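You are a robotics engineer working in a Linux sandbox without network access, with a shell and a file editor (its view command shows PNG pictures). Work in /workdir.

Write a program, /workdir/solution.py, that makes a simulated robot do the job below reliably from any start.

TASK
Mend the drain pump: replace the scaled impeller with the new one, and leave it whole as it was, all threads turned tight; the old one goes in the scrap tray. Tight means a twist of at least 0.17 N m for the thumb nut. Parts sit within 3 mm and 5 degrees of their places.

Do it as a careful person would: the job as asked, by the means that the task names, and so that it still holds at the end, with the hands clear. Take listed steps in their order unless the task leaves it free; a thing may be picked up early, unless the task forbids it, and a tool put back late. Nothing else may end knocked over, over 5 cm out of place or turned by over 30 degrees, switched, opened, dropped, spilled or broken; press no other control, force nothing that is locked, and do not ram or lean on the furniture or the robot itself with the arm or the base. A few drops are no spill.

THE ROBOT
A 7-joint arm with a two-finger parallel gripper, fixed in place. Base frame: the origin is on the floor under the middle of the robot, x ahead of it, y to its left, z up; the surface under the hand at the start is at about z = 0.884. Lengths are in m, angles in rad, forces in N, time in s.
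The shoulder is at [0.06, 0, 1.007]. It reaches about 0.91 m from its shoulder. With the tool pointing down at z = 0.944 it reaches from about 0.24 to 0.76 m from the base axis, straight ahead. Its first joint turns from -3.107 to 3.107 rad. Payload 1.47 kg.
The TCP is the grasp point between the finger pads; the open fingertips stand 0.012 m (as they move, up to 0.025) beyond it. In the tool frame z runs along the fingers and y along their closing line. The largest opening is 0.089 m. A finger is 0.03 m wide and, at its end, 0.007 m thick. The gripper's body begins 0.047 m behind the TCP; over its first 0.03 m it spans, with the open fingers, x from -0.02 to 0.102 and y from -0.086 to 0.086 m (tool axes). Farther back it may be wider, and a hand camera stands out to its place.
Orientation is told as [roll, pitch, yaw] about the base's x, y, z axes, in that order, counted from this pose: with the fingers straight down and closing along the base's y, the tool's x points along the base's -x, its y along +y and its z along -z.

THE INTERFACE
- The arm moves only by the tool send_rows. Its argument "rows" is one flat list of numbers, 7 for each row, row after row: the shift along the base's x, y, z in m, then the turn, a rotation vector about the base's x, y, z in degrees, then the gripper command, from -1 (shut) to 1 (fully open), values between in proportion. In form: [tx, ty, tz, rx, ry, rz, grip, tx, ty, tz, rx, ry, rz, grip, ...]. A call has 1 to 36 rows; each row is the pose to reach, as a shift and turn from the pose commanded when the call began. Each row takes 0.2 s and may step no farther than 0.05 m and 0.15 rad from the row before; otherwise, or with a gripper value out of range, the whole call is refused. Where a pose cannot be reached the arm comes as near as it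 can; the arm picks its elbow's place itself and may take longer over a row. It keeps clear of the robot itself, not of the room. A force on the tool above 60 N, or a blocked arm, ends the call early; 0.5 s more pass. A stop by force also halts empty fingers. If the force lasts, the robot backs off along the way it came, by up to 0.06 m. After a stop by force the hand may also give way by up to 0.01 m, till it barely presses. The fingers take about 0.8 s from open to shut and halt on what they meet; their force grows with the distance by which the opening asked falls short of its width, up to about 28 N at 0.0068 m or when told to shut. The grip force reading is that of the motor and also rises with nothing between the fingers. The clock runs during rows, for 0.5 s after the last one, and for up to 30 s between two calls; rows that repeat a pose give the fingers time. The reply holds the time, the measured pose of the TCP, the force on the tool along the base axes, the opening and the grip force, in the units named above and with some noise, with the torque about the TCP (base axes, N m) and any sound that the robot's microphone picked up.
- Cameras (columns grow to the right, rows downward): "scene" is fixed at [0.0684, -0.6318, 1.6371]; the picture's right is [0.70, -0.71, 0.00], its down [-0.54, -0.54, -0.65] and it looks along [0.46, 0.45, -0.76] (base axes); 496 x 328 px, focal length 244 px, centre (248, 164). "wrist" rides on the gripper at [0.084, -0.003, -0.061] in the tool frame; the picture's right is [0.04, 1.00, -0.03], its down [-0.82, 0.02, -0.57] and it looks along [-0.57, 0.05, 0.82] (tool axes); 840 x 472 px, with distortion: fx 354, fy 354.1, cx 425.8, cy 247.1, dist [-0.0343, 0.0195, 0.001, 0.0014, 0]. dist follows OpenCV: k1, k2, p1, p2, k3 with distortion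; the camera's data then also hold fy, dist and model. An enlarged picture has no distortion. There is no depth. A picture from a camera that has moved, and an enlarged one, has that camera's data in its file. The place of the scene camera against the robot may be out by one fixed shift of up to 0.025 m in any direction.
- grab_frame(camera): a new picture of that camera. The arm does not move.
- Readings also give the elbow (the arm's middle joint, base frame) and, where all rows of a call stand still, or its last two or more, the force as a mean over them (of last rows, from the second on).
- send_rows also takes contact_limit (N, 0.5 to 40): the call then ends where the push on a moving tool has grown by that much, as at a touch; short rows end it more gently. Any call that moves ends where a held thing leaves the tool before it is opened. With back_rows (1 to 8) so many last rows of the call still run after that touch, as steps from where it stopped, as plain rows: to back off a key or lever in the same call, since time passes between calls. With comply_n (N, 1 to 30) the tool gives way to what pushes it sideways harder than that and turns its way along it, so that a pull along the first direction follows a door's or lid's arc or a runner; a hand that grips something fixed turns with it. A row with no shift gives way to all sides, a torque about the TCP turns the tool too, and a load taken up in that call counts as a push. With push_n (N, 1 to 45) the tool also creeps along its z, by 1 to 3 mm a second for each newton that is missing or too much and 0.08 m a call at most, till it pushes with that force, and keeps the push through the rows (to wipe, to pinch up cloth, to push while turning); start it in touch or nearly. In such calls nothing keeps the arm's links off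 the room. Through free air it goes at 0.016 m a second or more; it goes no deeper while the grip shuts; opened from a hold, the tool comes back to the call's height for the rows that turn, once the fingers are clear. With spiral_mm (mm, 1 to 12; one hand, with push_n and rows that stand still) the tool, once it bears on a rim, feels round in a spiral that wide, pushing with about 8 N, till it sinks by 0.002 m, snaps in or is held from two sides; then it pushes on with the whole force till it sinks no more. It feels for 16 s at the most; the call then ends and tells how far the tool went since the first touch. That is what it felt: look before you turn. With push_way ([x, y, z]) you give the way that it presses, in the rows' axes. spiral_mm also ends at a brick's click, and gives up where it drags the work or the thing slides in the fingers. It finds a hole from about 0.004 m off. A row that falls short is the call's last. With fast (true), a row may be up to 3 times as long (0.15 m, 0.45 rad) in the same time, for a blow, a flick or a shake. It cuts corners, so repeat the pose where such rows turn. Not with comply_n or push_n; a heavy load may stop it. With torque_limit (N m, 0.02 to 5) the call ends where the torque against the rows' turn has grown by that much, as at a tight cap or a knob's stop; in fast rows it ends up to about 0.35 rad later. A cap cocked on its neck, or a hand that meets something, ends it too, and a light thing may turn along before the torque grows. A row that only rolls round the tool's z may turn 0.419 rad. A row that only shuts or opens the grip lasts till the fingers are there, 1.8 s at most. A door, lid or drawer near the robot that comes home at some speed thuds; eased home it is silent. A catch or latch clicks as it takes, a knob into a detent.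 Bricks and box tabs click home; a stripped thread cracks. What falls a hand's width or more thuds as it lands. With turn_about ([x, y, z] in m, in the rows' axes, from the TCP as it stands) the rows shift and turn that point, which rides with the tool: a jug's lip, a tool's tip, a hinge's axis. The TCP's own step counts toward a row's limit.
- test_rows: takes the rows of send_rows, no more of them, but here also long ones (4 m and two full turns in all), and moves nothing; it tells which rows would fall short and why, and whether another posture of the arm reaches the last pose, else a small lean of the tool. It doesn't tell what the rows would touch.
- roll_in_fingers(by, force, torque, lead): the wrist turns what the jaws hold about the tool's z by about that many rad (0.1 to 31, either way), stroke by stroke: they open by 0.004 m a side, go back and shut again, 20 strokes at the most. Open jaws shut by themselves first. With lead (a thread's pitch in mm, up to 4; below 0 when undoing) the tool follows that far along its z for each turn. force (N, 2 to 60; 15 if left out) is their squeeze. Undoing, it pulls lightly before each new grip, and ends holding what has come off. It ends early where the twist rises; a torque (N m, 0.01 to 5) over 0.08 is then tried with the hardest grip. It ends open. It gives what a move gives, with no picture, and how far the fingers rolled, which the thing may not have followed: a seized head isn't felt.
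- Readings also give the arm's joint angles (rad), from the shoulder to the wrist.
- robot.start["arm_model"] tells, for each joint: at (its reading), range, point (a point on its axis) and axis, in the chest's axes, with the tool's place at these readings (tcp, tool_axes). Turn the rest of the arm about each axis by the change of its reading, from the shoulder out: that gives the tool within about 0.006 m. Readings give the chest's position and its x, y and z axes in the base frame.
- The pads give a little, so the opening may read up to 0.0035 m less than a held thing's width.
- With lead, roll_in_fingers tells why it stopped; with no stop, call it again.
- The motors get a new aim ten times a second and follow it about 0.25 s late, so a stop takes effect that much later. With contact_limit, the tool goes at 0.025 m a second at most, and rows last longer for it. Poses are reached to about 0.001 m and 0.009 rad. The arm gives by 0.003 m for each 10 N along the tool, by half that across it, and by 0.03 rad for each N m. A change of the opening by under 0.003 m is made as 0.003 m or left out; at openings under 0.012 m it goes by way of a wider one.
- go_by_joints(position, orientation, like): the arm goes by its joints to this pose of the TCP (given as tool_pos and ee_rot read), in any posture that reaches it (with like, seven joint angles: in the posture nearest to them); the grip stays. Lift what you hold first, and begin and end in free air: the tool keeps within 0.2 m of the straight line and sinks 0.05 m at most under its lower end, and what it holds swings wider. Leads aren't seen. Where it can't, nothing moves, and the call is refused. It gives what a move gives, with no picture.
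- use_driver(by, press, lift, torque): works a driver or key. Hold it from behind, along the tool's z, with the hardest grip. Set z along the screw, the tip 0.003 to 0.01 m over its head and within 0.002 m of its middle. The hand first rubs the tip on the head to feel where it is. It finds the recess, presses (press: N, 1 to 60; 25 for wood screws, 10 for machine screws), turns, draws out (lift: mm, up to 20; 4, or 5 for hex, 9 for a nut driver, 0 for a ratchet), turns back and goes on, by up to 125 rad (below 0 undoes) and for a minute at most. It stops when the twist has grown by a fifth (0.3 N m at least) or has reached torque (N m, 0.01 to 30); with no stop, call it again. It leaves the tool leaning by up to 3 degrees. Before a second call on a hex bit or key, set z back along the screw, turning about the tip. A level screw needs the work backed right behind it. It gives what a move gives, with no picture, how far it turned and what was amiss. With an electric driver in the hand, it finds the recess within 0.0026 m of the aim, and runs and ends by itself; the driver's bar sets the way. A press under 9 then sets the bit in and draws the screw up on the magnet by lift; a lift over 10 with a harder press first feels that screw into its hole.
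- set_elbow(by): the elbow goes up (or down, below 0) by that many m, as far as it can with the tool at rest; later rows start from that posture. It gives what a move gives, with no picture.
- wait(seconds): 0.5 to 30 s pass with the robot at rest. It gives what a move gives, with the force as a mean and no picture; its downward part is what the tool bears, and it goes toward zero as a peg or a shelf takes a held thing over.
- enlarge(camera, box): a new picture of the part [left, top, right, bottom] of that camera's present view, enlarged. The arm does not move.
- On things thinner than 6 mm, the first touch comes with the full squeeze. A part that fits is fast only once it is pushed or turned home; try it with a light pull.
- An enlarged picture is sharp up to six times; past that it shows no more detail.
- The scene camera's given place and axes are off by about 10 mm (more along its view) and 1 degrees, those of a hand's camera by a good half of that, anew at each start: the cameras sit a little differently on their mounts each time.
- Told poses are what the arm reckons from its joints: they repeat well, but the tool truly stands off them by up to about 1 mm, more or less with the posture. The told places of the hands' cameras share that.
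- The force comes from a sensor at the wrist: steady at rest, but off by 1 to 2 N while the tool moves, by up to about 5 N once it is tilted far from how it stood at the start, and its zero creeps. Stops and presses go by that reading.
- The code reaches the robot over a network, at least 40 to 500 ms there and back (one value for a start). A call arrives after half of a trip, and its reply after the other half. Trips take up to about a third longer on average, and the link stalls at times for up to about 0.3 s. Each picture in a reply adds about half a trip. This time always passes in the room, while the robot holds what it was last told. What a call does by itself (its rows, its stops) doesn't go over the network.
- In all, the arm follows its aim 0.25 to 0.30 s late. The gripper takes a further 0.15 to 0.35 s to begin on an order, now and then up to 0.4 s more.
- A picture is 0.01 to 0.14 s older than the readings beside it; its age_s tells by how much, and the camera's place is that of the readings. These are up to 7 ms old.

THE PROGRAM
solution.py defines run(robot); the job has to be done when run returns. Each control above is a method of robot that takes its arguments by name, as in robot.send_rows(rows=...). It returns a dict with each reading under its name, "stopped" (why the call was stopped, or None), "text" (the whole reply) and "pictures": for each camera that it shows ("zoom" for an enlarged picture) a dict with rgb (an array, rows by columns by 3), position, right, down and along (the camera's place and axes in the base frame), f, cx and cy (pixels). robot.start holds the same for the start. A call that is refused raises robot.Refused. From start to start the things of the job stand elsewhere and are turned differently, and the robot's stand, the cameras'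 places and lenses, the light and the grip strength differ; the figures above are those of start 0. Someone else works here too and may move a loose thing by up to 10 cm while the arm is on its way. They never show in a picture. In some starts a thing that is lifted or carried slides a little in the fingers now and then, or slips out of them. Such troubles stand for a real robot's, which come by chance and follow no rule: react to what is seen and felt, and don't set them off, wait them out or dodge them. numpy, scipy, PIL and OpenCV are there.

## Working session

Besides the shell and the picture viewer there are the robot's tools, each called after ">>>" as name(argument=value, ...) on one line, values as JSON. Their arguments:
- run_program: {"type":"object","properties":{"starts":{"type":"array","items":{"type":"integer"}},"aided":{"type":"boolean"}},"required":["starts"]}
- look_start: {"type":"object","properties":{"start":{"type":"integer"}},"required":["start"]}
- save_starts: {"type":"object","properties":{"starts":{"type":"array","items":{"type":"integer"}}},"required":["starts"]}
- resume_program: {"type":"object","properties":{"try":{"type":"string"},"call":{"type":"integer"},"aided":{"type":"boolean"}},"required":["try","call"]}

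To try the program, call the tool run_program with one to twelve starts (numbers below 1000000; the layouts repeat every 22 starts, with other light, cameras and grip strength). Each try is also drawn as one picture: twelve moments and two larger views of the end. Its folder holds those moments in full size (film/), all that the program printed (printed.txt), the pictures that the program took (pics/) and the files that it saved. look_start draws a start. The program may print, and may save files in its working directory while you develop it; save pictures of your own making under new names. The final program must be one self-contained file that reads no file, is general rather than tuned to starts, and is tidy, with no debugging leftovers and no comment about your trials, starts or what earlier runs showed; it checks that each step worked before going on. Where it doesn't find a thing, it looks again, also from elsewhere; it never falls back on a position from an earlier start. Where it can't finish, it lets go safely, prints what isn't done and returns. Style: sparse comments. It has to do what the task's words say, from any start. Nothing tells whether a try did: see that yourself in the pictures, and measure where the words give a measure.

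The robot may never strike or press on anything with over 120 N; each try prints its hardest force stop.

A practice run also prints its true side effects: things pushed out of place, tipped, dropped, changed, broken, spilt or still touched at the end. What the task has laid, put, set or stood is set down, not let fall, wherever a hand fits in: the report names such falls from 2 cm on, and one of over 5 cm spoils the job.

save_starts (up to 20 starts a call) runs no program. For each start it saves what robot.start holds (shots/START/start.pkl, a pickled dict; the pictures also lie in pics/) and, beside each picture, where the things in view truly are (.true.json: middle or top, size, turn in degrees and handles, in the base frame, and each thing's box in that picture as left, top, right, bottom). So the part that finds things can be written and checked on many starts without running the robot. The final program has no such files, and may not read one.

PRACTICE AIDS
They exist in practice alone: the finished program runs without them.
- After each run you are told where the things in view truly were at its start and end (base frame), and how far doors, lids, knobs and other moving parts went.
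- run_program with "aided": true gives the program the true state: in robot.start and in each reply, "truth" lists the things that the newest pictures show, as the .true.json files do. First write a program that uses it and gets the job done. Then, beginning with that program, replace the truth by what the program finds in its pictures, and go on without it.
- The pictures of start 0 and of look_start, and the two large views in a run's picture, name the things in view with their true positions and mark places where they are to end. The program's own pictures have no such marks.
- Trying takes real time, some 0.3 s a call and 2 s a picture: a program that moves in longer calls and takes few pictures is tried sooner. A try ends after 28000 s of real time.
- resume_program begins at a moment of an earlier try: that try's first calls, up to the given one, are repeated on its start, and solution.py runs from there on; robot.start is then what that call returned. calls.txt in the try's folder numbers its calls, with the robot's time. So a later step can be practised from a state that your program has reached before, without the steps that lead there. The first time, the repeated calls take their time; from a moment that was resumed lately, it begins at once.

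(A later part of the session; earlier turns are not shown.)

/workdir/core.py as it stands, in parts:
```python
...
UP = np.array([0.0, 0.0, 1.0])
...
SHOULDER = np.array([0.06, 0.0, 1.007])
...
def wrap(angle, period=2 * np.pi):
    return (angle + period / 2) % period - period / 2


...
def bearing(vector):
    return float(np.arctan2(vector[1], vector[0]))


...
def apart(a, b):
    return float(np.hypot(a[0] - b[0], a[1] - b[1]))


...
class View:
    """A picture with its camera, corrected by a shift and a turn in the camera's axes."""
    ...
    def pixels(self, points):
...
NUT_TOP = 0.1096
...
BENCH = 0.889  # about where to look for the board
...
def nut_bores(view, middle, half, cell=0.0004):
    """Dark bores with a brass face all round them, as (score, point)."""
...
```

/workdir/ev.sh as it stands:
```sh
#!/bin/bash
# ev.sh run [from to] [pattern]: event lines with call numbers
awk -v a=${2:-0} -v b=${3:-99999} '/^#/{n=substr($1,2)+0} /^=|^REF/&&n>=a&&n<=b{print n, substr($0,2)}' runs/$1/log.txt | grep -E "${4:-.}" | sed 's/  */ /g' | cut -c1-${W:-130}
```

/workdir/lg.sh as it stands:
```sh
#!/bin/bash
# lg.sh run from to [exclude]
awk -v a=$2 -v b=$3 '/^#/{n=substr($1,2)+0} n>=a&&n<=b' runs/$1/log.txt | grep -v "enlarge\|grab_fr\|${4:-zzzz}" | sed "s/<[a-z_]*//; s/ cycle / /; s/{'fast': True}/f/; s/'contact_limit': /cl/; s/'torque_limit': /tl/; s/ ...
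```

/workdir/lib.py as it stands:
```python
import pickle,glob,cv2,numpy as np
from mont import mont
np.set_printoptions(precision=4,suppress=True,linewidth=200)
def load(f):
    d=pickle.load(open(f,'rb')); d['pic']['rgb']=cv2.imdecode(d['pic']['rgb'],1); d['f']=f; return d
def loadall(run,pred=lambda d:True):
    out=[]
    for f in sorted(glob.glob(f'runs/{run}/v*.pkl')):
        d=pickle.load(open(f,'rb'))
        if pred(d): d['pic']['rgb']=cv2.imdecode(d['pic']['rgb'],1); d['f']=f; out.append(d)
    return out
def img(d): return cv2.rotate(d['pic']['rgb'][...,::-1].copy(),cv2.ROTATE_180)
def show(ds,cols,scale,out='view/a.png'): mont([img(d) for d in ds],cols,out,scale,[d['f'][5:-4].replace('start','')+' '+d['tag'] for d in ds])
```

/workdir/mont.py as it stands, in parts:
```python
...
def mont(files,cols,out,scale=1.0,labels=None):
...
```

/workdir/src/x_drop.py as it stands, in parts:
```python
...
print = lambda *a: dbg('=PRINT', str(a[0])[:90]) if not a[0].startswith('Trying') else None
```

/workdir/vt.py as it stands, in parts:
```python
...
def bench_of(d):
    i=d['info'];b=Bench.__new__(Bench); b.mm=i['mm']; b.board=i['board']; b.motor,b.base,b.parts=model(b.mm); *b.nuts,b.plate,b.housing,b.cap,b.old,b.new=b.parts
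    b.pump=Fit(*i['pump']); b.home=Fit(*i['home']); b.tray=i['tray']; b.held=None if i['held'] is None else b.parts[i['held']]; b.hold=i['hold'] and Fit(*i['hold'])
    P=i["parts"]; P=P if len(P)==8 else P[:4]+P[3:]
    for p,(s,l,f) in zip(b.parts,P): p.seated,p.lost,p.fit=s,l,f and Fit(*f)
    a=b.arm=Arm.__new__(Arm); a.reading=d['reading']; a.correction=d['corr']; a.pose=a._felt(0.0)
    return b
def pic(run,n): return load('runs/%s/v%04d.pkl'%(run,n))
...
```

```bash
cd /workdir; for s in 51 55 60; do echo == $s; W=125 ./ev.sh 016_start$s 0 9999 "DROP|TROUBLE|CROSS|CRASH|PRINT" | head -12; done; ./lg.sh 016_start51 0 14 | cut -c1-140 | head -8
```

```text
== 51
12 PRINT Giving up: it found no way there; nothing moved. Not done: find the pump and replace its i
== 55
25 CROSS new impel 0.76 [535.7 -157.0 882.1] y0.0 t0.0 at [-114 27 9] true d[0 0 -1] t0
132 DROP thumb nut at [-18 31 126]
133 TROUBLE the thumb nut has left the fingers
144 CROSS thumb nut 0.58 [560.7 -282.9 881.6] y0.0 t0.0 at [-113 -100 13] no truth
146 CROSS thumb nut 0.54 [641.7 -197.6 964.3] y-0.0 t0.0 at [-18 -31 96] no truth
152 CROSS thumb nut 0.68 [560.4 -283.2 881.3] y-0.0 t0.0 at [-114 -100 13] no truth
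154 CROSS thumb nut 0.61 [629.9 -135.1 968.8] y-0.0 t0.0 at [-18 32 100] true d[0 0 0] t0
162 TROUBLE the hand stopped on its way: stopped in row 18: the force on the tool passed its limit at 76 N (the readings are 
163 TROUBLE the hand stopped on its way: stopped in row 9: the force on the tool passed its limit at 90 N (the readings are f
164 TROUBLE the hand stopped on its way: stopped in row 9: the force on the tool passed its limit at 109 N (the readings are 
165 TROUBLE the hand stopped on its way: stopped in row 8: the force on the tool passed its limit at 95 N (the readings are f
166 TROUBLE the hand stopped on its way: stopped in row 9: the force on the tool passed its limit at 73 N (the readings are f
== 60
25 CROSS new impel 0.63 [613.6 -169.7 885.7] y0.0 t0.0 at [13 164 10] true d[-1 0 0] t0
75 DROP thumb nut at [-180 -37 146]
76 TROUBLE the thumb nut has left the fingers
88 CROSS thumb nut 0.53 [513.7 -342.8 970.1] y-0.0 t0.0 at [-18 -32 98] true d[-1 1 0] t0
90 CROSS thumb nut 0.52 [513.6 -342.8 970.1] y-0.0 t0.0 at [-18 -32 98] true d[-1 1 0] t0
100 CROSS thumb nut 0.61 [536.6 -281.9 970.6] y0.0 t0.0 at [-18 32 99] true d[0 1 0] t0
102 CROSS thumb nut 0.60 [536.7 -281.8 970.9] y0.0 t0.0 at [-18 32 99] true d[0 1 -1] t0
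103 TROUBLE the hand stopped on its way: None
105 TROUBLE the hand stopped on its way: None
107 TROUBLE the hand stopped on its way: None
109 TROUBLE the hand stopped on its way: None
111 TROUBLE the hand stopped on its way: None
#1 t7 go_upright go_by_joints p 443.1 -145.8 1168.7 y0.04 F 0.2 0.6 -0.4 Tz 0.00 o 88.8 g0
#3 t8 find_pump p 442.8 -146.3 1168.7 y0.04 M 0.1 0.1 0.0 Tz 0.00 o 88.8 g0
#4 t10 go_upright go_by_joints p 383.2 -252.1 1169.1 y-0.27 F 0.1 -0.1 -0.3 Tz -0.01 o 88.8 g0
#6 t13 find_pump p 382.8 -252.5 1169.2 y-0.27 M 0.0 0.1 -0.1 Tz 0.00 o 88.8 g0
#7 t14 go_upright go_by_joints p 469.5 -25.2 1168.6 y0.34 F 0.2 0.0 -0.5 Tz 0.00 o 88.8 g0
#9 t16 find_pump p 468.8 -26.6 1169.1 y0.34 M 0.2 0.0 -0.2 Tz 0.00 o 88.8 g0
#10 t22 go_upright go_by_joints p -334.7 110.3 1169.0 y-3.01 F 0.0 -0.1 0.0 Tz 0.00 o 88.8 g0
#12 t24 find_pump p -334.6 110.3 1169.2 y-3.01 M 0.1 -0.0 -0.0 Tz 0.00 o 88.8 g0
```

```bash
cd /workdir && cat > t_x.py <<'E'
from vt import *
ims=[]
for n in (2,5,8):
    d=pic('016_start51',n); v=View(d['pic'],d['corr']); c=np.array([.583,-.237,BENCH+NUT_TOP])
    print([(round(s,2),(p[:2]*1e3).round()) for s,p in nut_bores(v,c,0.22,0.0008)][:6])
    p=v.pixels(c).astype(int); ims.append(cv2.resize(cv2.rotate(v.rgb[p[1]-70:p[1]+70,p[0]-80:p[0]+80,::-1].copy(),cv2.ROTATE_180),None,fx=3,fy=3,interpolation=cv2.INTER_CUBIC))
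    for t in d['truth']:
        if t['name']=='thumb nut': q=v.pixels(np.array(t['centre'])+[0,.007,.013]).astype(int); print(v.rgb[q[1],q[0]],end='')
    print()
mont(ims,3,'view/a.png',1)
E
python t_x.py; W=200 ./lg.sh 016_start55 154 163 | cut -c1-130
```

```text
[(0.27, array([ 513., -380.]))]
[ 69 105  75][ 77 112  89][ 74 110  80]
[(0.29, array([ 496., -402.]))]
[ 65 102  72][62 95 67][62 97 67]
[]
[33 52 36][28 46 29][47 66 44]
=CROSS thumb nut 0.61 [629.9 -135.1 968.8] y-0.0 t0.0 at [-18 32 100] true d[0 0 0] t0
=GRASP [0. 0. 0.0205] roll -2.50 [0. 0.] 0.0234
#155 t299 travel f p 629.6 -134.9 1016.9 y-0.88 M 0.2 0.2 -0.2 Tz 0.00 o 33.1 g0
=CONFIRM thumb nut True 0.71 [629.7 -135.1 968.8] y-0.0 t0.0 floor 87.3
#157 t301 pick p 629.7 -135.1 1000.2 y-0.88 F 0.0 0.2 -0.3 Tz 0.01 o 33.1 g0
#158 t302 lower {cl3.0} p 629.9 -134.9 989.4 y-0.88 F 0.1 0.3 -0.1 Tz 0.01 o 33.1 g0
#159 t304 grip p 629.8 -135.1 989.3 y-0.88 M 0.1 0.2 -0.1 Tz 0.00 o 22.6 g28
#160 t306 pick p 630.2 -135.3 1018.7 y-0.88 M 0.0 0.6 -12.2 Tz 0.01 o 22.6 g28
=HOLD thumb nut 0.64 [5.6 -0.2 21.9] y128.4 t162.8
#162 t310 travel f p 450.4 -228.9 967.7 y-1.20 F -1.7 2.0 -3.7 Tz 0.02 o 22.2 g27 stops so far: 1, the hardest at 76 N STOP18
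=TROUBLE the hand stopped on its way: STOP18
#163 t313 travel f p 449.6 -233.2 982.4 y-1.20 F -3.0 0.5 6.2 Tz -0.03 o 22.2 g27 stops so far: 2, the hardest at 90 N STOP9
=TROUBLE the hand stopped on its way: STOP9
```

View /workdir/view/a.png

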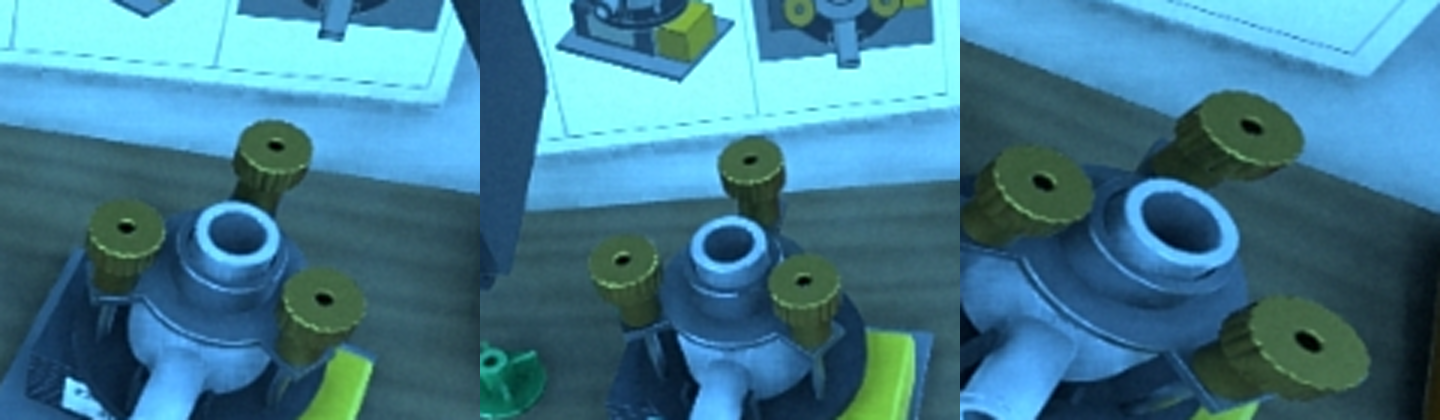

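```bash
cd /workdir && grep -A3 "^#103 " runs/016_start60/log.txt | cut -c1-330 | grep -v TROUBLE; for s in 52 53 57 59; do echo == $s; W=118 ./ev.sh 016_start$s 30 9999 "DROP|TROUBLE|CROSS|CRASH|PRINT" | sed -E 's/ \[[-0-9. ]*\] y[-0-9.]*//' | awk 'NR<=13{print} END{print NR, $0}'; done
```

```text
#103 t192 travel<views  {'fast': True} p 511.9 -354.4 1081.9 r -0.003 0.003 1.78 F -0.1 0.3 -0.2 Tz 0.01 o 88.8 g0 q 1.6 0.25 out of reach, approached as far as the arm can: row 11 (row 11: joint 1 at its end (1 is at the shoulder); sho
#104 t193 let_go   p 512.7 -353.2 1081.5 r -0.002 0.003 1.78 F 0.0 0.2 -0.4 Tz 0.00 o 88.8 g0 q 1.6 0.25
#105 t194 travel<withdraw  {'fast': True} p 512.7 -353.2 1081.5 r 0.005 0.009 1.79 F 0.1 0.0 -0.3 Tz 0.00 o 88.8 g0 q 1.6 0.25 out of reach, approached as far as the arm can: row 1 (row 1: joint 1 at its end (1 is at the shoulder); short
== 52
208 DROP clamp plate at [0 0 120]
209 TROUBLE the clamp plate has left the fingers
222 CROSS clamp pla 0.41 t0.0 at [-1 1 88] true d[7 -5 -1] t0
247 DROP pump housing at [0 0 150]
248 TROUBLE the hand stopped on its way: None
278 CROSS pump hous 0.29 t90.0 at [-460 86 31] true d[313 177 -891] t0
280 TROUBLE the pump housing is not where it was
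293 CROSS pump hous 0.20 t90.9 at [-418 419 2] true d[76 -61 -862] t0
310 CROSS pump hous 0.22 t90.1 at [-444 80 33] true d[304 191 -893] t0
312 CROSS pump hous 0.21 t90.1 at [-364 49 34] true d[259 264 -893] t0
322 CROSS pump hous 0.41 t90.3 at [-363 129 40] true d[210 202 -900] t0
324 TROUBLE the pump housing is not where it was
337 CROSS pump hous 0.21 t90.4 at [-416 558 0] true d[-10 -171 -860] t0
28 485 PRINT Giving up: the pump housing is not where it was. Not done: take off the pump housing; take
== 53
123 DROP thumb nut at [-40 -144 109]
124 TROUBLE the thumb nut has left the fingers
132 CROSS thumb nut 0.67 t0.0 at [-41 -144 13] true d[0 1 -1] t0
191 DROP thumb nut at [-44 -124 142]
192 TROUBLE the thumb nut has left the fingers
203 CROSS thumb nut 0.66 t0.0 at [-40 -217 13] true d[0 1 -1] t0
205 CROSS thumb nut 0.74 t76.3 at [-178 -141 2] true d[0 1 -1] t76
231 DROP clamp plate at [-194 -94 130]
232 TROUBLE the clamp plate has left the fingers
245 CROSS clamp pla 0.50 t0.0 at [-199 -93 0] true d[8 0 -1] t0
288 DROP shaft cap at [0 0 114]
289 TROUBLE the hand stopped on its way: None
302 CROSS shaft cap 0.26 t91.3 at [26 -253 29] true d[-5 268 24] t87
34 448 PRINT Giving up: the fingers do not get round the shaft cap. Not done: take off the shaft cap; p
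== 57
119 DROP thumb nut at [-18 32 145]
120 TROUBLE the hand stopped on its way: None
132 CROSS thumb nut 0.63 t0.0 at [-212 -84 4] true d[0 0 0] t0
134 CROSS thumb nut 0.56 t0.0 at [-19 -32 98] true d[1 0 0] t0
142 CROSS thumb nut 0.63 t0.0 at [-212 -84 4] true d[0 0 0] t0
144 CROSS thumb nut 0.59 t0.0 at [-19 -32 98] true d[0 0 0] t0
152 CROSS thumb nut 0.64 t0.0 at [-212 -84 4] true d[0 0 0] t0
154 CROSS thumb nut 0.62 t0.0 at [-19 -33 98] true d[1 0 0] t0
161 CROSS thumb nut 0.62 t0.0 at [-212 -84 4] true d[0 0 0] t0
163 CROSS thumb nut 0.60 t0.0 at [-19 -32 98] true d[1 0 0] t0
172 CROSS thumb nut 0.62 t0.0 at [-212 -84 4] true d[0 0 0] t0
174 CROSS thumb nut 0.61 t0.0 at [-19 -32 98] true d[1 0 0] t0
183 CROSS thumb nut 0.65 t0.0 at [-212 -84 4] true d[0 0 0] t0
103 621 PRINT Giving up: the thumb nut is not to be seen. Not done: take off the thumb nut; take off the
== 59
30 CROSS new impel 0.69 t0.0 at [-106 46 9] true d[0 0 -2] t0
206 DROP thumb nut at [-83 -125 55]
207 TROUBLE the thumb nut has left the fingers
218 CROSS thumb nut 0.52 t0.0 at [-197 -154 3] true d[-1 0 -1] t0
220 CROSS thumb nut 0.51 t73.3 at [-65 -122 12] true d[1 -1 -5] t76
243 CROSS thumb nut 0.48 t0.0 at [-197 -154 3] true d[-1 0 -1] t0
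245 CROSS thumb nut 0.44 t76.6 at [-89 -202 9] true d[0 0 -2] t76
256 DROP clamp plate at [-72 75 125]
257 TROUBLE the hand stopped on its way: None
270 CROSS clamp pla 0.41 t0.0 at [-86 87 8] true d[8 -1 -2] t0
380 DROP shaft cap at [-19 -1 108]
440 DROP clamp plate at [-190 197 12]
441 TROUBLE the clamp plate has left the fingers
18 568 PRINT The pump is mended.
```

```bash
cd /workdir && cat > t_x.py <<'E'
from vt import *
np.set_printoptions(precision=2)
last=None
for d in loadall('016_start60'):
    q=np.array(d['reading']['joint angles'])
    if int(d['f'][-8:-4])>14 and (last is None or abs(q-last).max()>.01): print(d['f'][-8:-4],d['tag'][:10],q,np.array(d['reading']['elbow']),'r%.2f'%apart(d['tip'],SHOULDER))
    last=q
E
python t_x.py; sed -n 103p runs/016_start60/calls.txt | cut -c1-400;  grep -h "out of reach" runs/01[356]*/log.txt | sed -E 's/^#[0-9]* t[0-9]* ([a-z_<]*) .*row [0-9]*: (.{25}).*/\1 \2/' | sort | uniq -c | sort -rn | head; for r in runs/015*; do grep -o " q [-0-9.]* " $r/log.txt | awk '{if($2>m)m=$2; if($2<n)n=$2} END{printf "%s..%s  ", n,m}'; done
```

```text
0017 __init__ [-0.92  0.38  0.44  1.34 -0.15  1.45 -1.26] [ 0.17 -0.11  1.26] r0.58
0020 survey [-1.1  -0.42  0.36  1.76  0.14  1.77  2.59] [0.04 0.07 1.3 ] r0.34
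0025 cross_chec [-0.64  0.39  0.53  1.39 -0.19  1.42 -1.42] [ 0.2  -0.07  1.26] r0.58
0028 survey [-1.   -0.4   0.29  1.75  0.12  1.77  2.62] [0.04 0.07 1.3 ] r0.34
0030 check_pump [-0.83  0.56  0.41  1.12 -0.21  1.5   0.35] [ 0.21 -0.13  1.23] r0.62
0075 inspect<li [-1.05  0.66  0.83  1.08 -0.47  1.58 -2.37] [ 0.2  -0.16  1.22] r0.62
0079 survey [-2.69 -1.21  0.6   1.62  0.93  2.42  1.67] [0.31 0.09 1.15] r0.34
0088 cross_chec [-3.02 -1.2   1.13  1.31  1.28  2.07  1.29] [ 0.33 -0.02  1.13] r0.55
0092 views<seek [-2.94 -0.87  1.61  0.98  0.95  1.91 -1.8 ] [ 0.29 -0.01  1.19] r0.59
0100 cross_chec [-2.56 -0.74  1.52  1.49  0.74  1.67 -2.84] [0.25 0.06 1.23] r0.53
103 191.8 s send_rows
      9 travel<withdraw joint 1 at its end (1 is 
      1 travel<views joint 1 at its end (1 is 
-2.7..0.9  -2.4..0.9  -2.3..1.9  -2.4..0.9  -1.4..2.8  -2.5..1.0  -2.3..1.2  -2.7..0.9  
```

```bash
cd /workdir && cat > t_x.py <<'E'
from vt import *
import collections
S=collections.defaultdict(list)
for f in glob.glob('runs/015_*/v*.pkl'):
    d=pickle.load(open(f,'rb')); r=d['reading']; q=r['joint angles']
    S[d['tag']].append((q[0]-bearing(d['tip']-SHOULDER),q[0],r['elbow'][2],wrap(q[6]-(np.pi+bearing(d['tip']-SHOULDER)-r['ee_rot'][2]))))
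for k,v in S.items():
    v=np.array(v); print('%-24s n%3d off>1.1:%3d q1 %.1f..%.1f elbow>=%.2f rolloff %.1f..%.1f'%(k,len(v),(abs(v[:,0])>1.1).sum(),v[:,1].min(),v[:,1].max(),v[:,2].min(),v[:,3].min(),v[:,3].max()))
E
python t_x.py; grep -c go_by_joints runs/015_*/log.txt | cut -d: -f2 | xargs;  W=118 ./ev.sh 016_start56 30 9999 "DROP|TROUBLE|CROSS|CRASH|PRINT|SNAP|STEP" | sed -E 's/ \[[-0-9. ]*\] y[-0-9.]*//' | head -50
```

```text
check_pump<over_nut      n231 off>1.1:  4 q1 -1.7..2.3 elbow>=1.16 rolloff -0.6..0.5
confirm<set_down         n 54 off>1.1:  3 q1 -2.6..1.1 elbow>=1.15 rolloff -0.4..0.4
inspect<lift_clear       n 52 off>1.1:  0 q1 -1.9..0.8 elbow>=1.17 rolloff -0.1..0.3
refit<_refit_test        n 28 off>1.1:  2 q1 -1.9..1.8 elbow>=1.22 rolloff -0.3..0.2
confirm<pick             n 62 off>1.1:  6 q1 -1.6..1.9 elbow>=1.06 rolloff -0.2..0.9
inspect<insert           n 55 off>1.1:  6 q1 -1.9..2.0 elbow>=1.12 rolloff -0.3..0.7
cross_check<seek         n 20 off>1.1:  0 q1 -1.1..0.8 elbow>=1.17 rolloff -0.2..0.3
survey                   n129 off>1.1:  0 q1 -2.1..1.5 elbow>=1.28 rolloff -0.3..0.3
__init__                 n  8 off>1.1:  0 q1 -1.4..0.7 elbow>=1.19 rolloff 0.0..0.2
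inspect<pick             n 52 off>1.1:  6 q1 -1.6..2.0 elbow>=1.06 rolloff -0.2..0.9
check_pump<over_shaft    n 50 off>1.1:  0 q1 -1.8..0.8 elbow>=1.21 rolloff -0.3..0.2
find_pump<__init__       n  8 off>1.1:  0 q1 -1.2..0.9 elbow>=1.30 rolloff -0.0..0.0
measure_nuts<find_pump   n 40 off>1.1:  0 q1 -1.5..0.9 elbow>=1.19 rolloff -0.0..0.2
glimpse<seek             n140 off>1.1:  0 q1 -1.5..0.5 elbow>=1.23 rolloff -0.4..0.3
views<seek               n 33 off>1.1:  0 q1 -1.5..0.5 elbow>=1.23 rolloff -0.4..0.3
scrap                    n 14 off>1.1:  0 q1 -1.6..0.8 elbow>=1.17 rolloff -0.1..0.1
7 4 7 6 5 6 7 8
98 STEP remove thumb nut
149 DROP thumb nut at [-17 32 141]
150 TROUBLE the hand stopped on its way: None
162 CROSS thumb nut 0.49 t0.0 at [-71 -131 14] true d[0 1 -1] t0
164 CROSS thumb nut 0.45 t0.0 at [-17 -30 96] true d[-1 0 0] t0
171 CROSS thumb nut 0.59 t0.0 at [-72 -131 13] true d[0 1 -1] t0
173 CROSS thumb nut 0.56 t0.0 at [-18 -31 95] true d[0 0 0] t0
179 CROSS thumb nut 0.60 t0.0 at [-18 -31 95] true d[0 -1 1] t0
181 CROSS thumb nut 0.58 t76.6 at [-45 136 10] true d[1 0 -1] t76
205 CROSS thumb nut 0.44 t0.0 at [-71 -131 14] true d[0 1 -2] t0
207 CROSS thumb nut 0.39 t0.0 at [-17 -30 96] true d[-1 0 0] t0
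213 CROSS thumb nut 0.55 t0.0 at [-72 -131 13] true d[0 1 -1] t0
215 CROSS thumb nut 0.54 t0.0 at [-18 -31 95] true d[0 0 0] t0
221 CROSS thumb nut 0.61 t0.0 at [-18 -31 95] true d[0 -1 0] t0
227 CROSS thumb nut 0.62 t0.0 at [-18 -31 95] true d[0 0 0] t0
234 CROSS thumb nut 0.47 t0.0 at [-71 -131 13] true d[0 1 -1] t0
236 CROSS thumb nut 0.60 t88.3 at [-69 199 11] true d[1 0 0] t90
236 STEP remove thumb nut
288 DROP thumb nut at [-33 8 135]
289 TROUBLE the hand stopped on its way: None
297 CROSS thumb nut 0.68 t179.2 at [-67 47 14] true d[0 -1 -2] t180
321 CROSS thumb nut 0.44 t0.0 at [-72 -131 13] true d[-1 1 -1] t0
323 CROSS thumb nut 0.59 t75.0 at [-197 -96 0] true d[-1 0 1] t76
323 STEP remove clamp plate
343 STEP remove pump housing
354 DROP pump housing at [-22 0 149]
355 TROUBLE the hand stopped on its way: None
400 CROSS pump hous 0.26 t84.6 at [54 19 124] true d[-69 44 -50] t13
418 CROSS pump hous 0.28 t7.4 at [-7 1 76] true d[-13 12 -2] t13
420 TROUBLE the pump housing is not where it was
441 CROSS pump hous 0.26 t88.9 at [227 82 42] true d[-236 122 33] t13
451 CROSS pump hous 0.26 t82.3 at [217 -54 57] true d[-131 211 18] t13
461 CROSS pump hous 0.21 t83.7 at [-223 170 11] true d[19 -261 63] t13
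471 CROSS pump hous 0.22 t87.6 at [60 16 120] true d[-71 50 -46] t13
489 CROSS pump hous 0.26 t0.0 at [-7 1 78] true d[-12 12 -4] t13
489 TROUBLE the pump housing is not to be seen
510 CROSS pump hous 0.26 t88.6 at [227 82 42] true d[-235 122 32] t13
520 CROSS pump hous 0.23 t82.3 at [215 -52 44] true d[-131 209 30] t13
538 CROSS pump hous 0.28 t83.9 at [35 23 138] true d[-59 27 -64] t13
556 CROSS pump hous 0.23 t0.0 at [-7 1 75] true d[-12 12 -1] t13
558 CROSS pump hous 0.26 t0.0 at [-7 1 80] true d[-13 12 -5] t13
558 TROUBLE the pump housing is not to be seen
579 CROSS pump hous 0.26 t88.7 at [227 82 41] true d[-235 122 33] t13
589 CROSS pump hous 0.19 t91.8 at [147 152 77] true d[-229 16 -2] t13
591 CROSS pump hous 0.21 t82.4 at [218 -54 56] true d[-132 212 19] t13
601 CROSS pump hous 0.19 t88.1 at [-223 171 8] true d[18 -261 66] t13
611 CROSS pump hous 0.23 t88.0 at [52 18 126] true d[-67 43 -51] t13
629 CROSS pump hous 0.24 t0.0 at [-7 1 74] true d[-12 12 0] t13
631 CROSS pump hous 0.29 t4.7 at [-7 1 80] true d[-13 12 -6] t13
645 STEP remove shaft cap
```

```bash
cd /workdir && W=118 ./ev.sh 016_start53 300 360 "TROUBLE|CROSS|GRASP|CONFIRM" | sed -E 's/ \[[-0-9. ]*\] y/ y/'|head -9;  W=118 ./ev.sh 016_start56 646 9999 "DROP|TROUBLE|PRINT|SNAP|STEP|INSERTED" | head -24; ./ev.sh 016_start59 300 9999 "SNAP|INSERTED (cl|pu)|HOLD (cl|pu)|TROUBLE"; cat > t_x.py <<'E'
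from vt import *
def crop(d,name,k=0,r=.05):
    v=View(d['pic'],d['corr']); b=bench_of(d); T=sorted([t for t in d['truth'] if t['name']==name],key=lambda t:-t['tilt'])
    c=np.array(T[0]['centre']) if T else b.pump.foot+UP*.07
    p=v.pixels(c); h=r*v.focal[0]/np.linalg.norm(c-v.eye)
    M=np.array([[-190/h,0,190+190/h*p[0]],[0,-190/h,190+190/h*p[1]]]); return cv2.warpAffine(v.rgb[...,::-1].copy(),M,(380,380),flags=cv2.INTER_CUBIC)
if __name__=='__main__':
  ims=[crop(loadall('016_start53',lambda d:d['tag']=='confirm<pick')[-1],'shaft cap'),crop(pic('016_start57',134),'thumb nut'),crop(pic('016_start56',418),'pump housing',r=.08),crop(loadall('016_start56',lambda d:d['tag'][:5]=='cross')[-1],'pump housing',r=.08)]
  mont(ims,4,'view/a.png',1)
E
python t_x.py
```

```text
302 CROSS shaft cap 0.26 y54.2 t91.3 at [26 -253 29] true d[-5 268 24] t87
304 CROSS shaft cap 0.30 y-83.1 t89.0 at [39 22 -16] true d[-70 -1 70] t87
314 CROSS shaft cap 0.69 y-80.6 t89.2 at [-29 8 54] true d[0 0 -1] t87
314 GRASP [-0.0002 -0.0154 -0.0044] roll 1.52 [-0. 0.] 0.0132
316 CONFIRM shaft cap True 0.62 y-80.2 t89.2 floor 54.3
319 TROUBLE the fingers do not get round the shaft cap
332 CROSS shaft cap 0.43 y-124.8 t89.6 at [-27 7 52] true d[-1 1 1] t87
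332 GRASP [ 0.0001 -0.0075 -0.0029] roll -0.08 [ 0. -0.] 0.015
334 CONFIRM shaft cap True 0.62 y-126.6 t89.6 floor 52.7
663 STEP scrap scaled impeller
685 STEP refit new impeller
695 DROP new impeller at [18 149 119]
696 TROUBLE the hand stopped on its way: None
713 TROUBLE the hand stopped on its way: stopped in row 9: the held thing left the tool; the commanded pose is now the
736 INSERTED new impel [ 0.1 0. -1. ]
742 STEP refit shaft cap
750 DROP shaft cap at [-78 128 17]
751 TROUBLE the shaft cap has left the fingers
774 INSERTED shaft cap [ 0.5 0.3 -0.1]
792 SNAP ' snap' top 972.5
793 STEP refit pump housing
803 DROP pump housing at [-151 5 152]
804 TROUBLE the hand stopped on its way: None
898 INSERTED pump hous [ 0.3 -0.2 -0.1]
905 STEP refit clamp plate
915 DROP clamp plate at [-105 75 124]
916 TROUBLE the clamp plate has left the fingers
944 INSERTED clamp pla [ 0.4 0.1 -0.9]
951 STEP _screw thumb nut
961 DROP thumb nut at [1 -41 138]
962 TROUBLE the thumb nut has left the fingers
994 TROUBLE the thumb nut is not where it was
1028 TROUBLE the hand stopped on its way: stopped in row 6: the held thing left the tool; the commanded pose is now th
406 SNAP ' snap' top 972.9
417 HOLD pump hous 0.64 [-0.7 -0.3 44.3] y-60.1 t179.5
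419 HOLD pump hous 0.58 [-0.3 -0.0 43.7] y-59.8 t179.8
424 INSERTED pump hous [ 0.1 0.4 -0.3]
441 TROUBLE the clamp plate has left the fingers
461 HOLD clamp pla 0.58 [-0.3 0.3 8.2] y60.2 t179.3
463 HOLD clamp pla 0.59 [-0.1 -0.1 8.2] y60.2 t179.4
465 INSERTED clamp pla [ 0.4 -0.2 -1.5]
526 TROUBLE the hand stopped on its way: None
```

View /workdir/view/a.png

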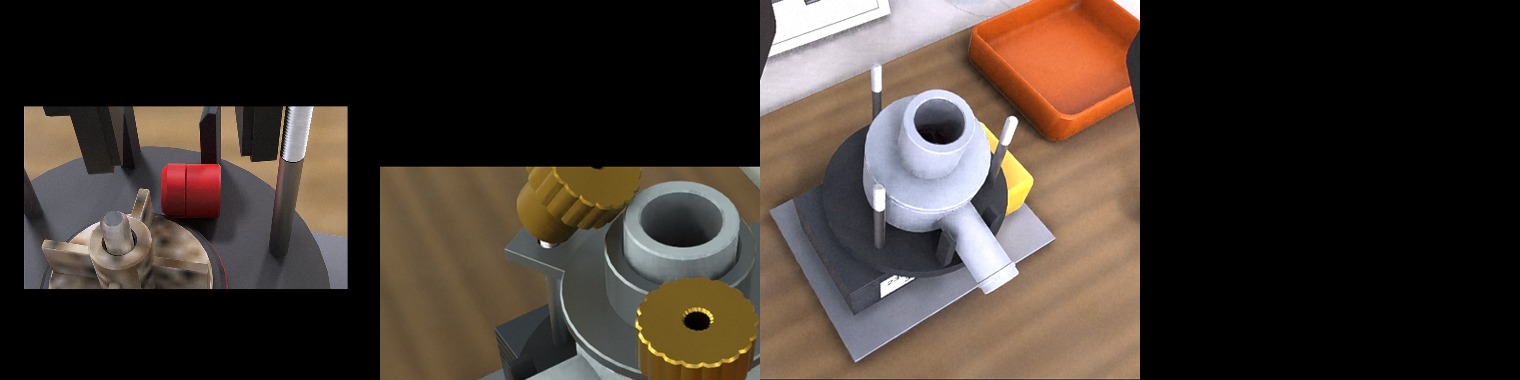

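```bash
cd /workdir && wc -l src/*.py && cat build.sh && cat src/a_cam.py src/b1_find.py
```

```text
   139 src/a_cam.py
   146 src/b1_find.py
   137 src/b2_fit.py
    84 src/b3_parts.py
   211 src/c_arm.py
   268 src/d_bench.py
    73 src/dbg.py
   214 src/e_handle.py
   405 src/f_job.py
   104 src/old_b2.py
   153 src/old_c_arm.py
   155 src/x_cycle.py
    29 src/x_drop.py
    20 src/x_nut.py
     9 src/x_pop.py
    19 src/x_pry.py
    64 src/x_tight.py
  2230 total
#!/bin/bash
cat src/a_cam.py src/b1_find.py src/b2_fit.py src/b3_parts.py src/c_arm.py src/d_bench.py src/e_handle.py src/f_job.py > core.py
cat core.py "$@" > solution.py; python -m py_compile solution.py && wc -l core.py
"""Replaces the impeller of the drain pump."""
import itertools
from collections import namedtuple
from dataclasses import dataclass

import cv2
import numpy as np
from scipy import ndimage
from scipy.optimize import least_squares, minimize
from scipy.spatial.transform import Rotation

UP = np.array([0.0, 0.0, 1.0])
TOOL_DOWN = np.diag([-1.0, 1.0, -1.0])
SHOULDER = np.array([0.06, 0.0, 1.007])


class Trouble(Exception):
    """A step that did not work."""


def wrap(angle, period=2 * np.pi):
    return (angle + period / 2) % period - period / 2


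def turned(vector):
    return Rotation.from_rotvec(vector).as_matrix()


def unit(vector):
    return vector / np.linalg.norm(vector, axis=-1, keepdims=True)


def heading(angle):
    return np.array([np.cos(angle), np.sin(angle), 0.0])


def bearing(vector):
    return float(np.arctan2(vector[1], vector[0]))


def at_height(point, z):
    return np.array([point[0], point[1], z], float)


def apart(a, b):
    return float(np.hypot(a[0] - b[0], a[1] - b[1]))


def tool_axes(yaw, lean=(0.0, 0.0)):
    """The lean is a turn about a level axis, made after the yaw."""
    return turned([*lean, 0.0]) @ turned(UP * yaw) @ TOOL_DOWN


def tilt_of(axis):
    return float(np.arccos(np.clip(axis[2], -1, 1)))


def lean_of(axis):
    """The turn about a level axis that takes the vertical to this axis."""
    return tilt_of(axis) * heading(bearing(axis) + np.pi / 2)[:2]


class View:
    """A picture with its camera, corrected by a shift and a turn in the camera's axes."""

    def __init__(self, picture, correction=np.zeros(6)):
        self.picture = picture
        self.rgb = np.asarray(picture["rgb"])
        axes = np.array([picture["right"], picture["down"], picture["along"]], float).T
        axes = Rotation.from_matrix(axes).as_matrix()
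        self.eye = np.array(picture["position"], float) + axes @ correction[:3]
        self.axes = axes @ turned(correction[3:])
        self.focal = np.array([picture["f"], picture.get("fy", picture["f"])], float)
        self.centre = np.array([picture["cx"], picture["cy"]], float) - 0.5
        self.dist = np.array(picture.get("dist", np.zeros(5)), float)

    def pixels(self, points):
        local = (np.asarray(points) - self.eye) @ self.axes
        depth = np.maximum(local[..., 2], 1e-6)
        x, y = np.clip(local[..., 0] / depth, -9, 9), np.clip(local[..., 1] / depth, -9, 9)
        if self.dist.any():
            k1, k2, p1, p2, k3 = self.dist
            r2 = np.minimum(x * x + y * y, 3.5)
            gain = 1 + r2 * (k1 + r2 * (k2 + r2 * k3))
            x, y = (x * gain + 2 * p1 * x * y + p2 * (r2 + 2 * x * x),
                    y * gain + 2 * p2 * x * y + p1 * (r2 + 2 * y * y))
        return np.stack([x, y], -1) * self.focal + self.centre

    def shows(self, pixels, margin=2):
        size = np.array(self.rgb.shape[1::-1])
        return np.all((pixels >= margin) & (pixels <= size - 1 - margin), -1)

    def slide(self, point, z):
        """The point at height z on the line of sight through the given one."""
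        ray = point - self.eye
        return self.eye + ray * (z - self.eye[2]) / ray[2]


class Plan:
    """What a view shows of a level square, redrawn as seen from straight above."""

    def __init__(self, view, middle, half, cell):
        self.view, self.cell = view, cell
        n = int(round(half / cell))
        self.corner = np.array(middle, float) - [n * cell, n * cell, 0]
        x, y = np.meshgrid(*[np.arange(2 * n + 1) * cell] * 2)
        self.points = self.corner + np.stack([x, y, 0 * x], -1)
        pixels = view.pixels(self.points).astype(np.float32)
        self.seen = view.shows(pixels)
        rgb = view.rgb.astype(np.float32)
        blur = 0.4 * cell * view.focal[0] / np.linalg.norm(view.eye - middle)
        if blur > 0.5:
            rgb = cv2.GaussianBlur(rgb, (0, 0), blur)
        self.rgb = cv2.remap(rgb, pixels[..., 0], pixels[..., 1], cv2.INTER_LINEAR,
                             borderMode=cv2.BORDER_REPLICATE)

    def point(self, column, row):
        return self.corner + np.array([column, row, 0]) * self.cell

    def distance(self, point):
        return np.linalg.norm((self.points - point)[..., :2], axis=-1)

    def ring_mean(self, image, inner, outer):
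        n = int(outer / self.cell) + 1
        radius = np.hypot(*np.mgrid[-n:n + 1, -n:n + 1])
        kernel = np.clip(outer / self.cell + 0.5 - radius, 0, 1)
        if inner > 0:
            kernel *= np.clip(radius - inner / self.cell + 0.5, 0, 1)
        return cv2.filter2D(image.astype(np.float32), -1, (kernel / kernel.sum()).astype(np.float32))

    def peaks(self, score, spacing, least, most=12):
        size = 2 * int(spacing / self.cell) + 1
        rows, columns = np.nonzero((score >= ndimage.maximum_filter(score, size)) & (score > least) & self.seen)
        order = np.argsort(-score[rows, columns])[:most]
        return [(float(score[rows[i], columns[i]]), self.point(columns[i], rows[i])) for i in order]


def ramp(value, low, high):
    return np.clip((value - low) / (high - low), 0, 1)


# The pump at its usual size: heights are over the board that it stands on.
STUD_CIRCLE = 0.0369
NUT_TOP = 0.1096
BORE_SINK = 0.0005  # the dark of a nut's bore begins this far under its face
TRAY_HEIGHT = 0.025
BENCH = 0.889  # about where to look for the board


def balanced(view):
    """Gains that make the greys of a view neutral and its light parts about 200."""
    rgb = view.rgb[::3, ::3].reshape(-1, 3).astype(np.float32) + 1
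    light = rgb.mean(1)
    grey = (np.ptp(rgb, axis=1) < 0.3 * rgb.max(1)) & (light > np.percentile(light, 50)) & (rgb.max(1) < 253)
    return 200 / np.median(rgb[grey], 0) if grey.sum() > 200 else np.ones(3, np.float32)


def brass(rgb):
    r, g, b = np.moveaxis(rgb + 4, -1, 0)
    return ramp(1 - b / r + 0.3 * ramp(r, 225, 255), 0.25, 0.42) * ramp(g / r, 0.4, 0.5) * ramp(g / r, 1.35, 1.2)


def golden(rgb):
    r, g, b = np.moveaxis(rgb + 4, -1, 0)
    return ramp(b / g, 0.55, 0.4) * ramp(g / r, 0.42, 0.52) * ramp(g / r, 1.3, 1.15)


def wood(rgb):
    r, g, b = np.moveaxis(rgb + 4, -1, 0)
    return (ramp(b / r, 0.88, 0.8) * ramp(b / r, 0.22, 0.32) * ramp(g / r, 0.5, 0.58) * ramp(g / r, 1.02, 0.95)
            * ramp(r, 25, 40) * ramp(r, 230, 200) * ramp(b / g, 1.12, 1.02))


def green(rgb):
    r, g, b = np.moveaxis(rgb + 6, -1, 0)
    return ramp(g / r, 1.2, 1.45) * ramp(g / b, 0.98, 1.1)


def red(rgb):
    r, g, b = np.moveaxis(rgb + 6, -1, 0)
    return ramp(g / r, 0.6, 0.52) * ramp(b / r, 0.62, 0.5)


def speckled(rgb):
    shade = np.log(rgb.mean(-1) + 20)
    contrast = np.sqrt(cv2.GaussianBlur((shade - cv2.medianBlur(shade, 5)) ** 2, (0, 0), 1.5))
    r, g, b = np.moveaxis(rgb + 4, -1, 0)
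    return ramp(contrast, 0.03, 0.1) * ramp(b / r, 0.98, 0.88) * ramp(b / g, 0.45, 0.6)


def dark_grey(rgb):
    rgb = (rgb + 4) / np.percentile(rgb, 85, axis=(0, 1))
    r, g, b = np.moveaxis(rgb, -1, 0)
    return ramp(b / r, 0.8, 0.9) * ramp(b / r, 1.7, 1.5) * ramp(g, 0.15, 0.25) * ramp(g, 0.85, 0.7)


def free_room(plan):
    """How far each place lies from the nearest edge of anything."""
    shade = cv2.GaussianBlur(np.log(plan.rgb + 15), (0, 0), 0.0025 / plan.cell)
    shade = 2 * shade - shade.mean(-1, keepdims=True)
    slope = np.sqrt(sum(np.gradient(shade, axis=axis) ** 2 for axis in (0, 1)).mean(-1)) / plan.cell
    edges = ndimage.binary_opening(slope > 22, np.ones((2, 2)))
    return ndimage.distance_transform_edt(plan.seen & ~edges) * plan.cell


def find_tray(view, board):
    """The corners of the red tray near this point of the board, at half its height, or None."""
    plan = Plan(view, board + UP * TRAY_HEIGHT / 2, 0.42, 0.003)
    patches = ndimage.binary_opening(red(plan.rgb) * plan.seen > 0.5, np.ones((3, 3)))
    outlines = cv2.findContours(patches.astype(np.uint8), cv2.RETR_EXTERNAL, cv2.CHAIN_APPROX_SIMPLE)[0]
    for outline in sorted(outlines, key=cv2.contourArea, reverse=True):
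        box = cv2.minAreaRect(outline)
        if 0.06 < min(box[1]) * plan.cell and max(box[1]) * plan.cell < 0.17:
            return np.array([plan.point(*corner) for corner in cv2.boxPoints(box)])
    return None


def pump_bearings(views):
    """Where the board seems to lie round the shoulder, the likeliest place first."""
    vote = 0
    for view in views:
        plan = Plan(view, at_height(SHOULDER, BENCH), 1.0, 0.01)
        rgb = plan.rgb * balanced(view)
        share = np.maximum(plan.ring_mean(plan.seen, 0, 0.2), 0.5)
        board = plan.ring_mean(wood(rgb) * plan.seen, 0, 0.12) + plan.ring_mean(wood(rgb) * plan.seen, 0, 0.27) * 3
        tray = np.minimum(plan.ring_mean(red(rgb) * plan.seen, 0.1, 0.32) * 100, 1)
        vote = vote + board * (1 + tray) / share
    radius = plan.distance(SHOULDER)
    plan.seen = (radius > 0.4) & (radius < 0.75)
    return [bearing(point - SHOULDER) for _, point in plan.peaks(vote * plan.seen, 0.2, 0.2, 3)]


def nut_bores(view, middle, half, cell=0.0004):
    """Dark bores with a brass face all round them, as (score, point)."""
    plan = Plan(view, middle, half, cell)
    light = cv2.GaussianBlur(plan.rgb[..., :2].mean(-1), (0, 0), 0.0009 / cell)
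    steps = [np.round(heading(k * np.pi / 6)[:2] * 0.0065 / cell).astype(int) for k in range(12)]
    face = np.min([np.roll(light, step, (0, 1)) for step in steps], 0)
    score = (1 - (light + 3) / (face + 3)) * plan.ring_mean(brass(plan.rgb) * plan.seen, 0.0042, 0.008)
    return plan.peaks(score * (plan.ring_mean(plan.seen, 0, 0.008) > 0.98), 0.008, 0.2)


def bore_middle(view, point):
    for _ in range(2):
        plan = Plan(view, point, 0.006, 0.0001)
        light = cv2.GaussianBlur(plan.rgb[..., :2].mean(-1), (0, 0), 1)
        radius = plan.distance(point)
        dark, face = np.percentile(light[radius < 0.002], 30), np.median(light[radius > 0.0045])
        labels, _ = ndimage.label(light <= dark + 0.4 * abs(face - dark))
        bore = labels == np.bincount(labels[radius < 0.002])[1:].argmax() + 1
        hull = cv2.moments(cv2.convexHull(np.argwhere(bore)[:, ::-1].astype(np.float32)))
        if hull["m00"] > 0:
            point = plan.point(hull["m10"] / hull["m00"], hull["m01"] / hull["m00"])
    return point


def find_nuts(view, middle, half, cell=0.0004):
    """The bores of the pump's three nuts, in turn round their middle, or None."""
    best, found = 0.0, None
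    for trio in itertools.combinations(nut_bores(view, middle, half, cell), 3):
        points = np.array([point for _, point in trio])
        sides = np.linalg.norm(points - np.roll(points, 1, 0), axis=1) / (STUD_CIRCLE * 3 ** 0.5)
        score = sum(score for score, _ in trio)
        if abs(sides.mean() - 1) < 0.25 and np.ptp(sides) < 0.1 and score > best:
            best, found = score, points
    if found is None:
        return None
    return np.array(sorted((bore_middle(view, p) for p in found), key=lambda p: bearing(p - found.mean(0))))


def adjust(sightings, correction, bores, touched=None):
    """Fits the camera's error on its mount, and the three bores, to (picture, pixels) pairs."""
    def misfit(x):
        seen = [(View(picture, x[:6]).pixels(x[6:].reshape(3, 3)) - pixels).ravel() for picture, pixels in sightings]
        felt = 0.0 if touched is None else (x[8 + 3 * touched[0]] + BORE_SINK - touched[1]) / 0.0001
        return np.concatenate([x[:3] / 0.007, x[3:6] / 0.012, [felt], *seen])

    fit = least_squares(misfit, np.concatenate([correction, bores.ravel()]), x_scale=0.001)
    return fit.x[:6], fit.x[6:].reshape(3, 3), float(np.std(fit.fun[7:]))


def matched(found, bores):
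    """The found bores in the order of the known ones."""
    return min((np.roll(found, k, 0) for k in range(3)),
               key=lambda trial: np.abs(trial - trial.mean(0) - bores + bores.mean(0)).sum())
```

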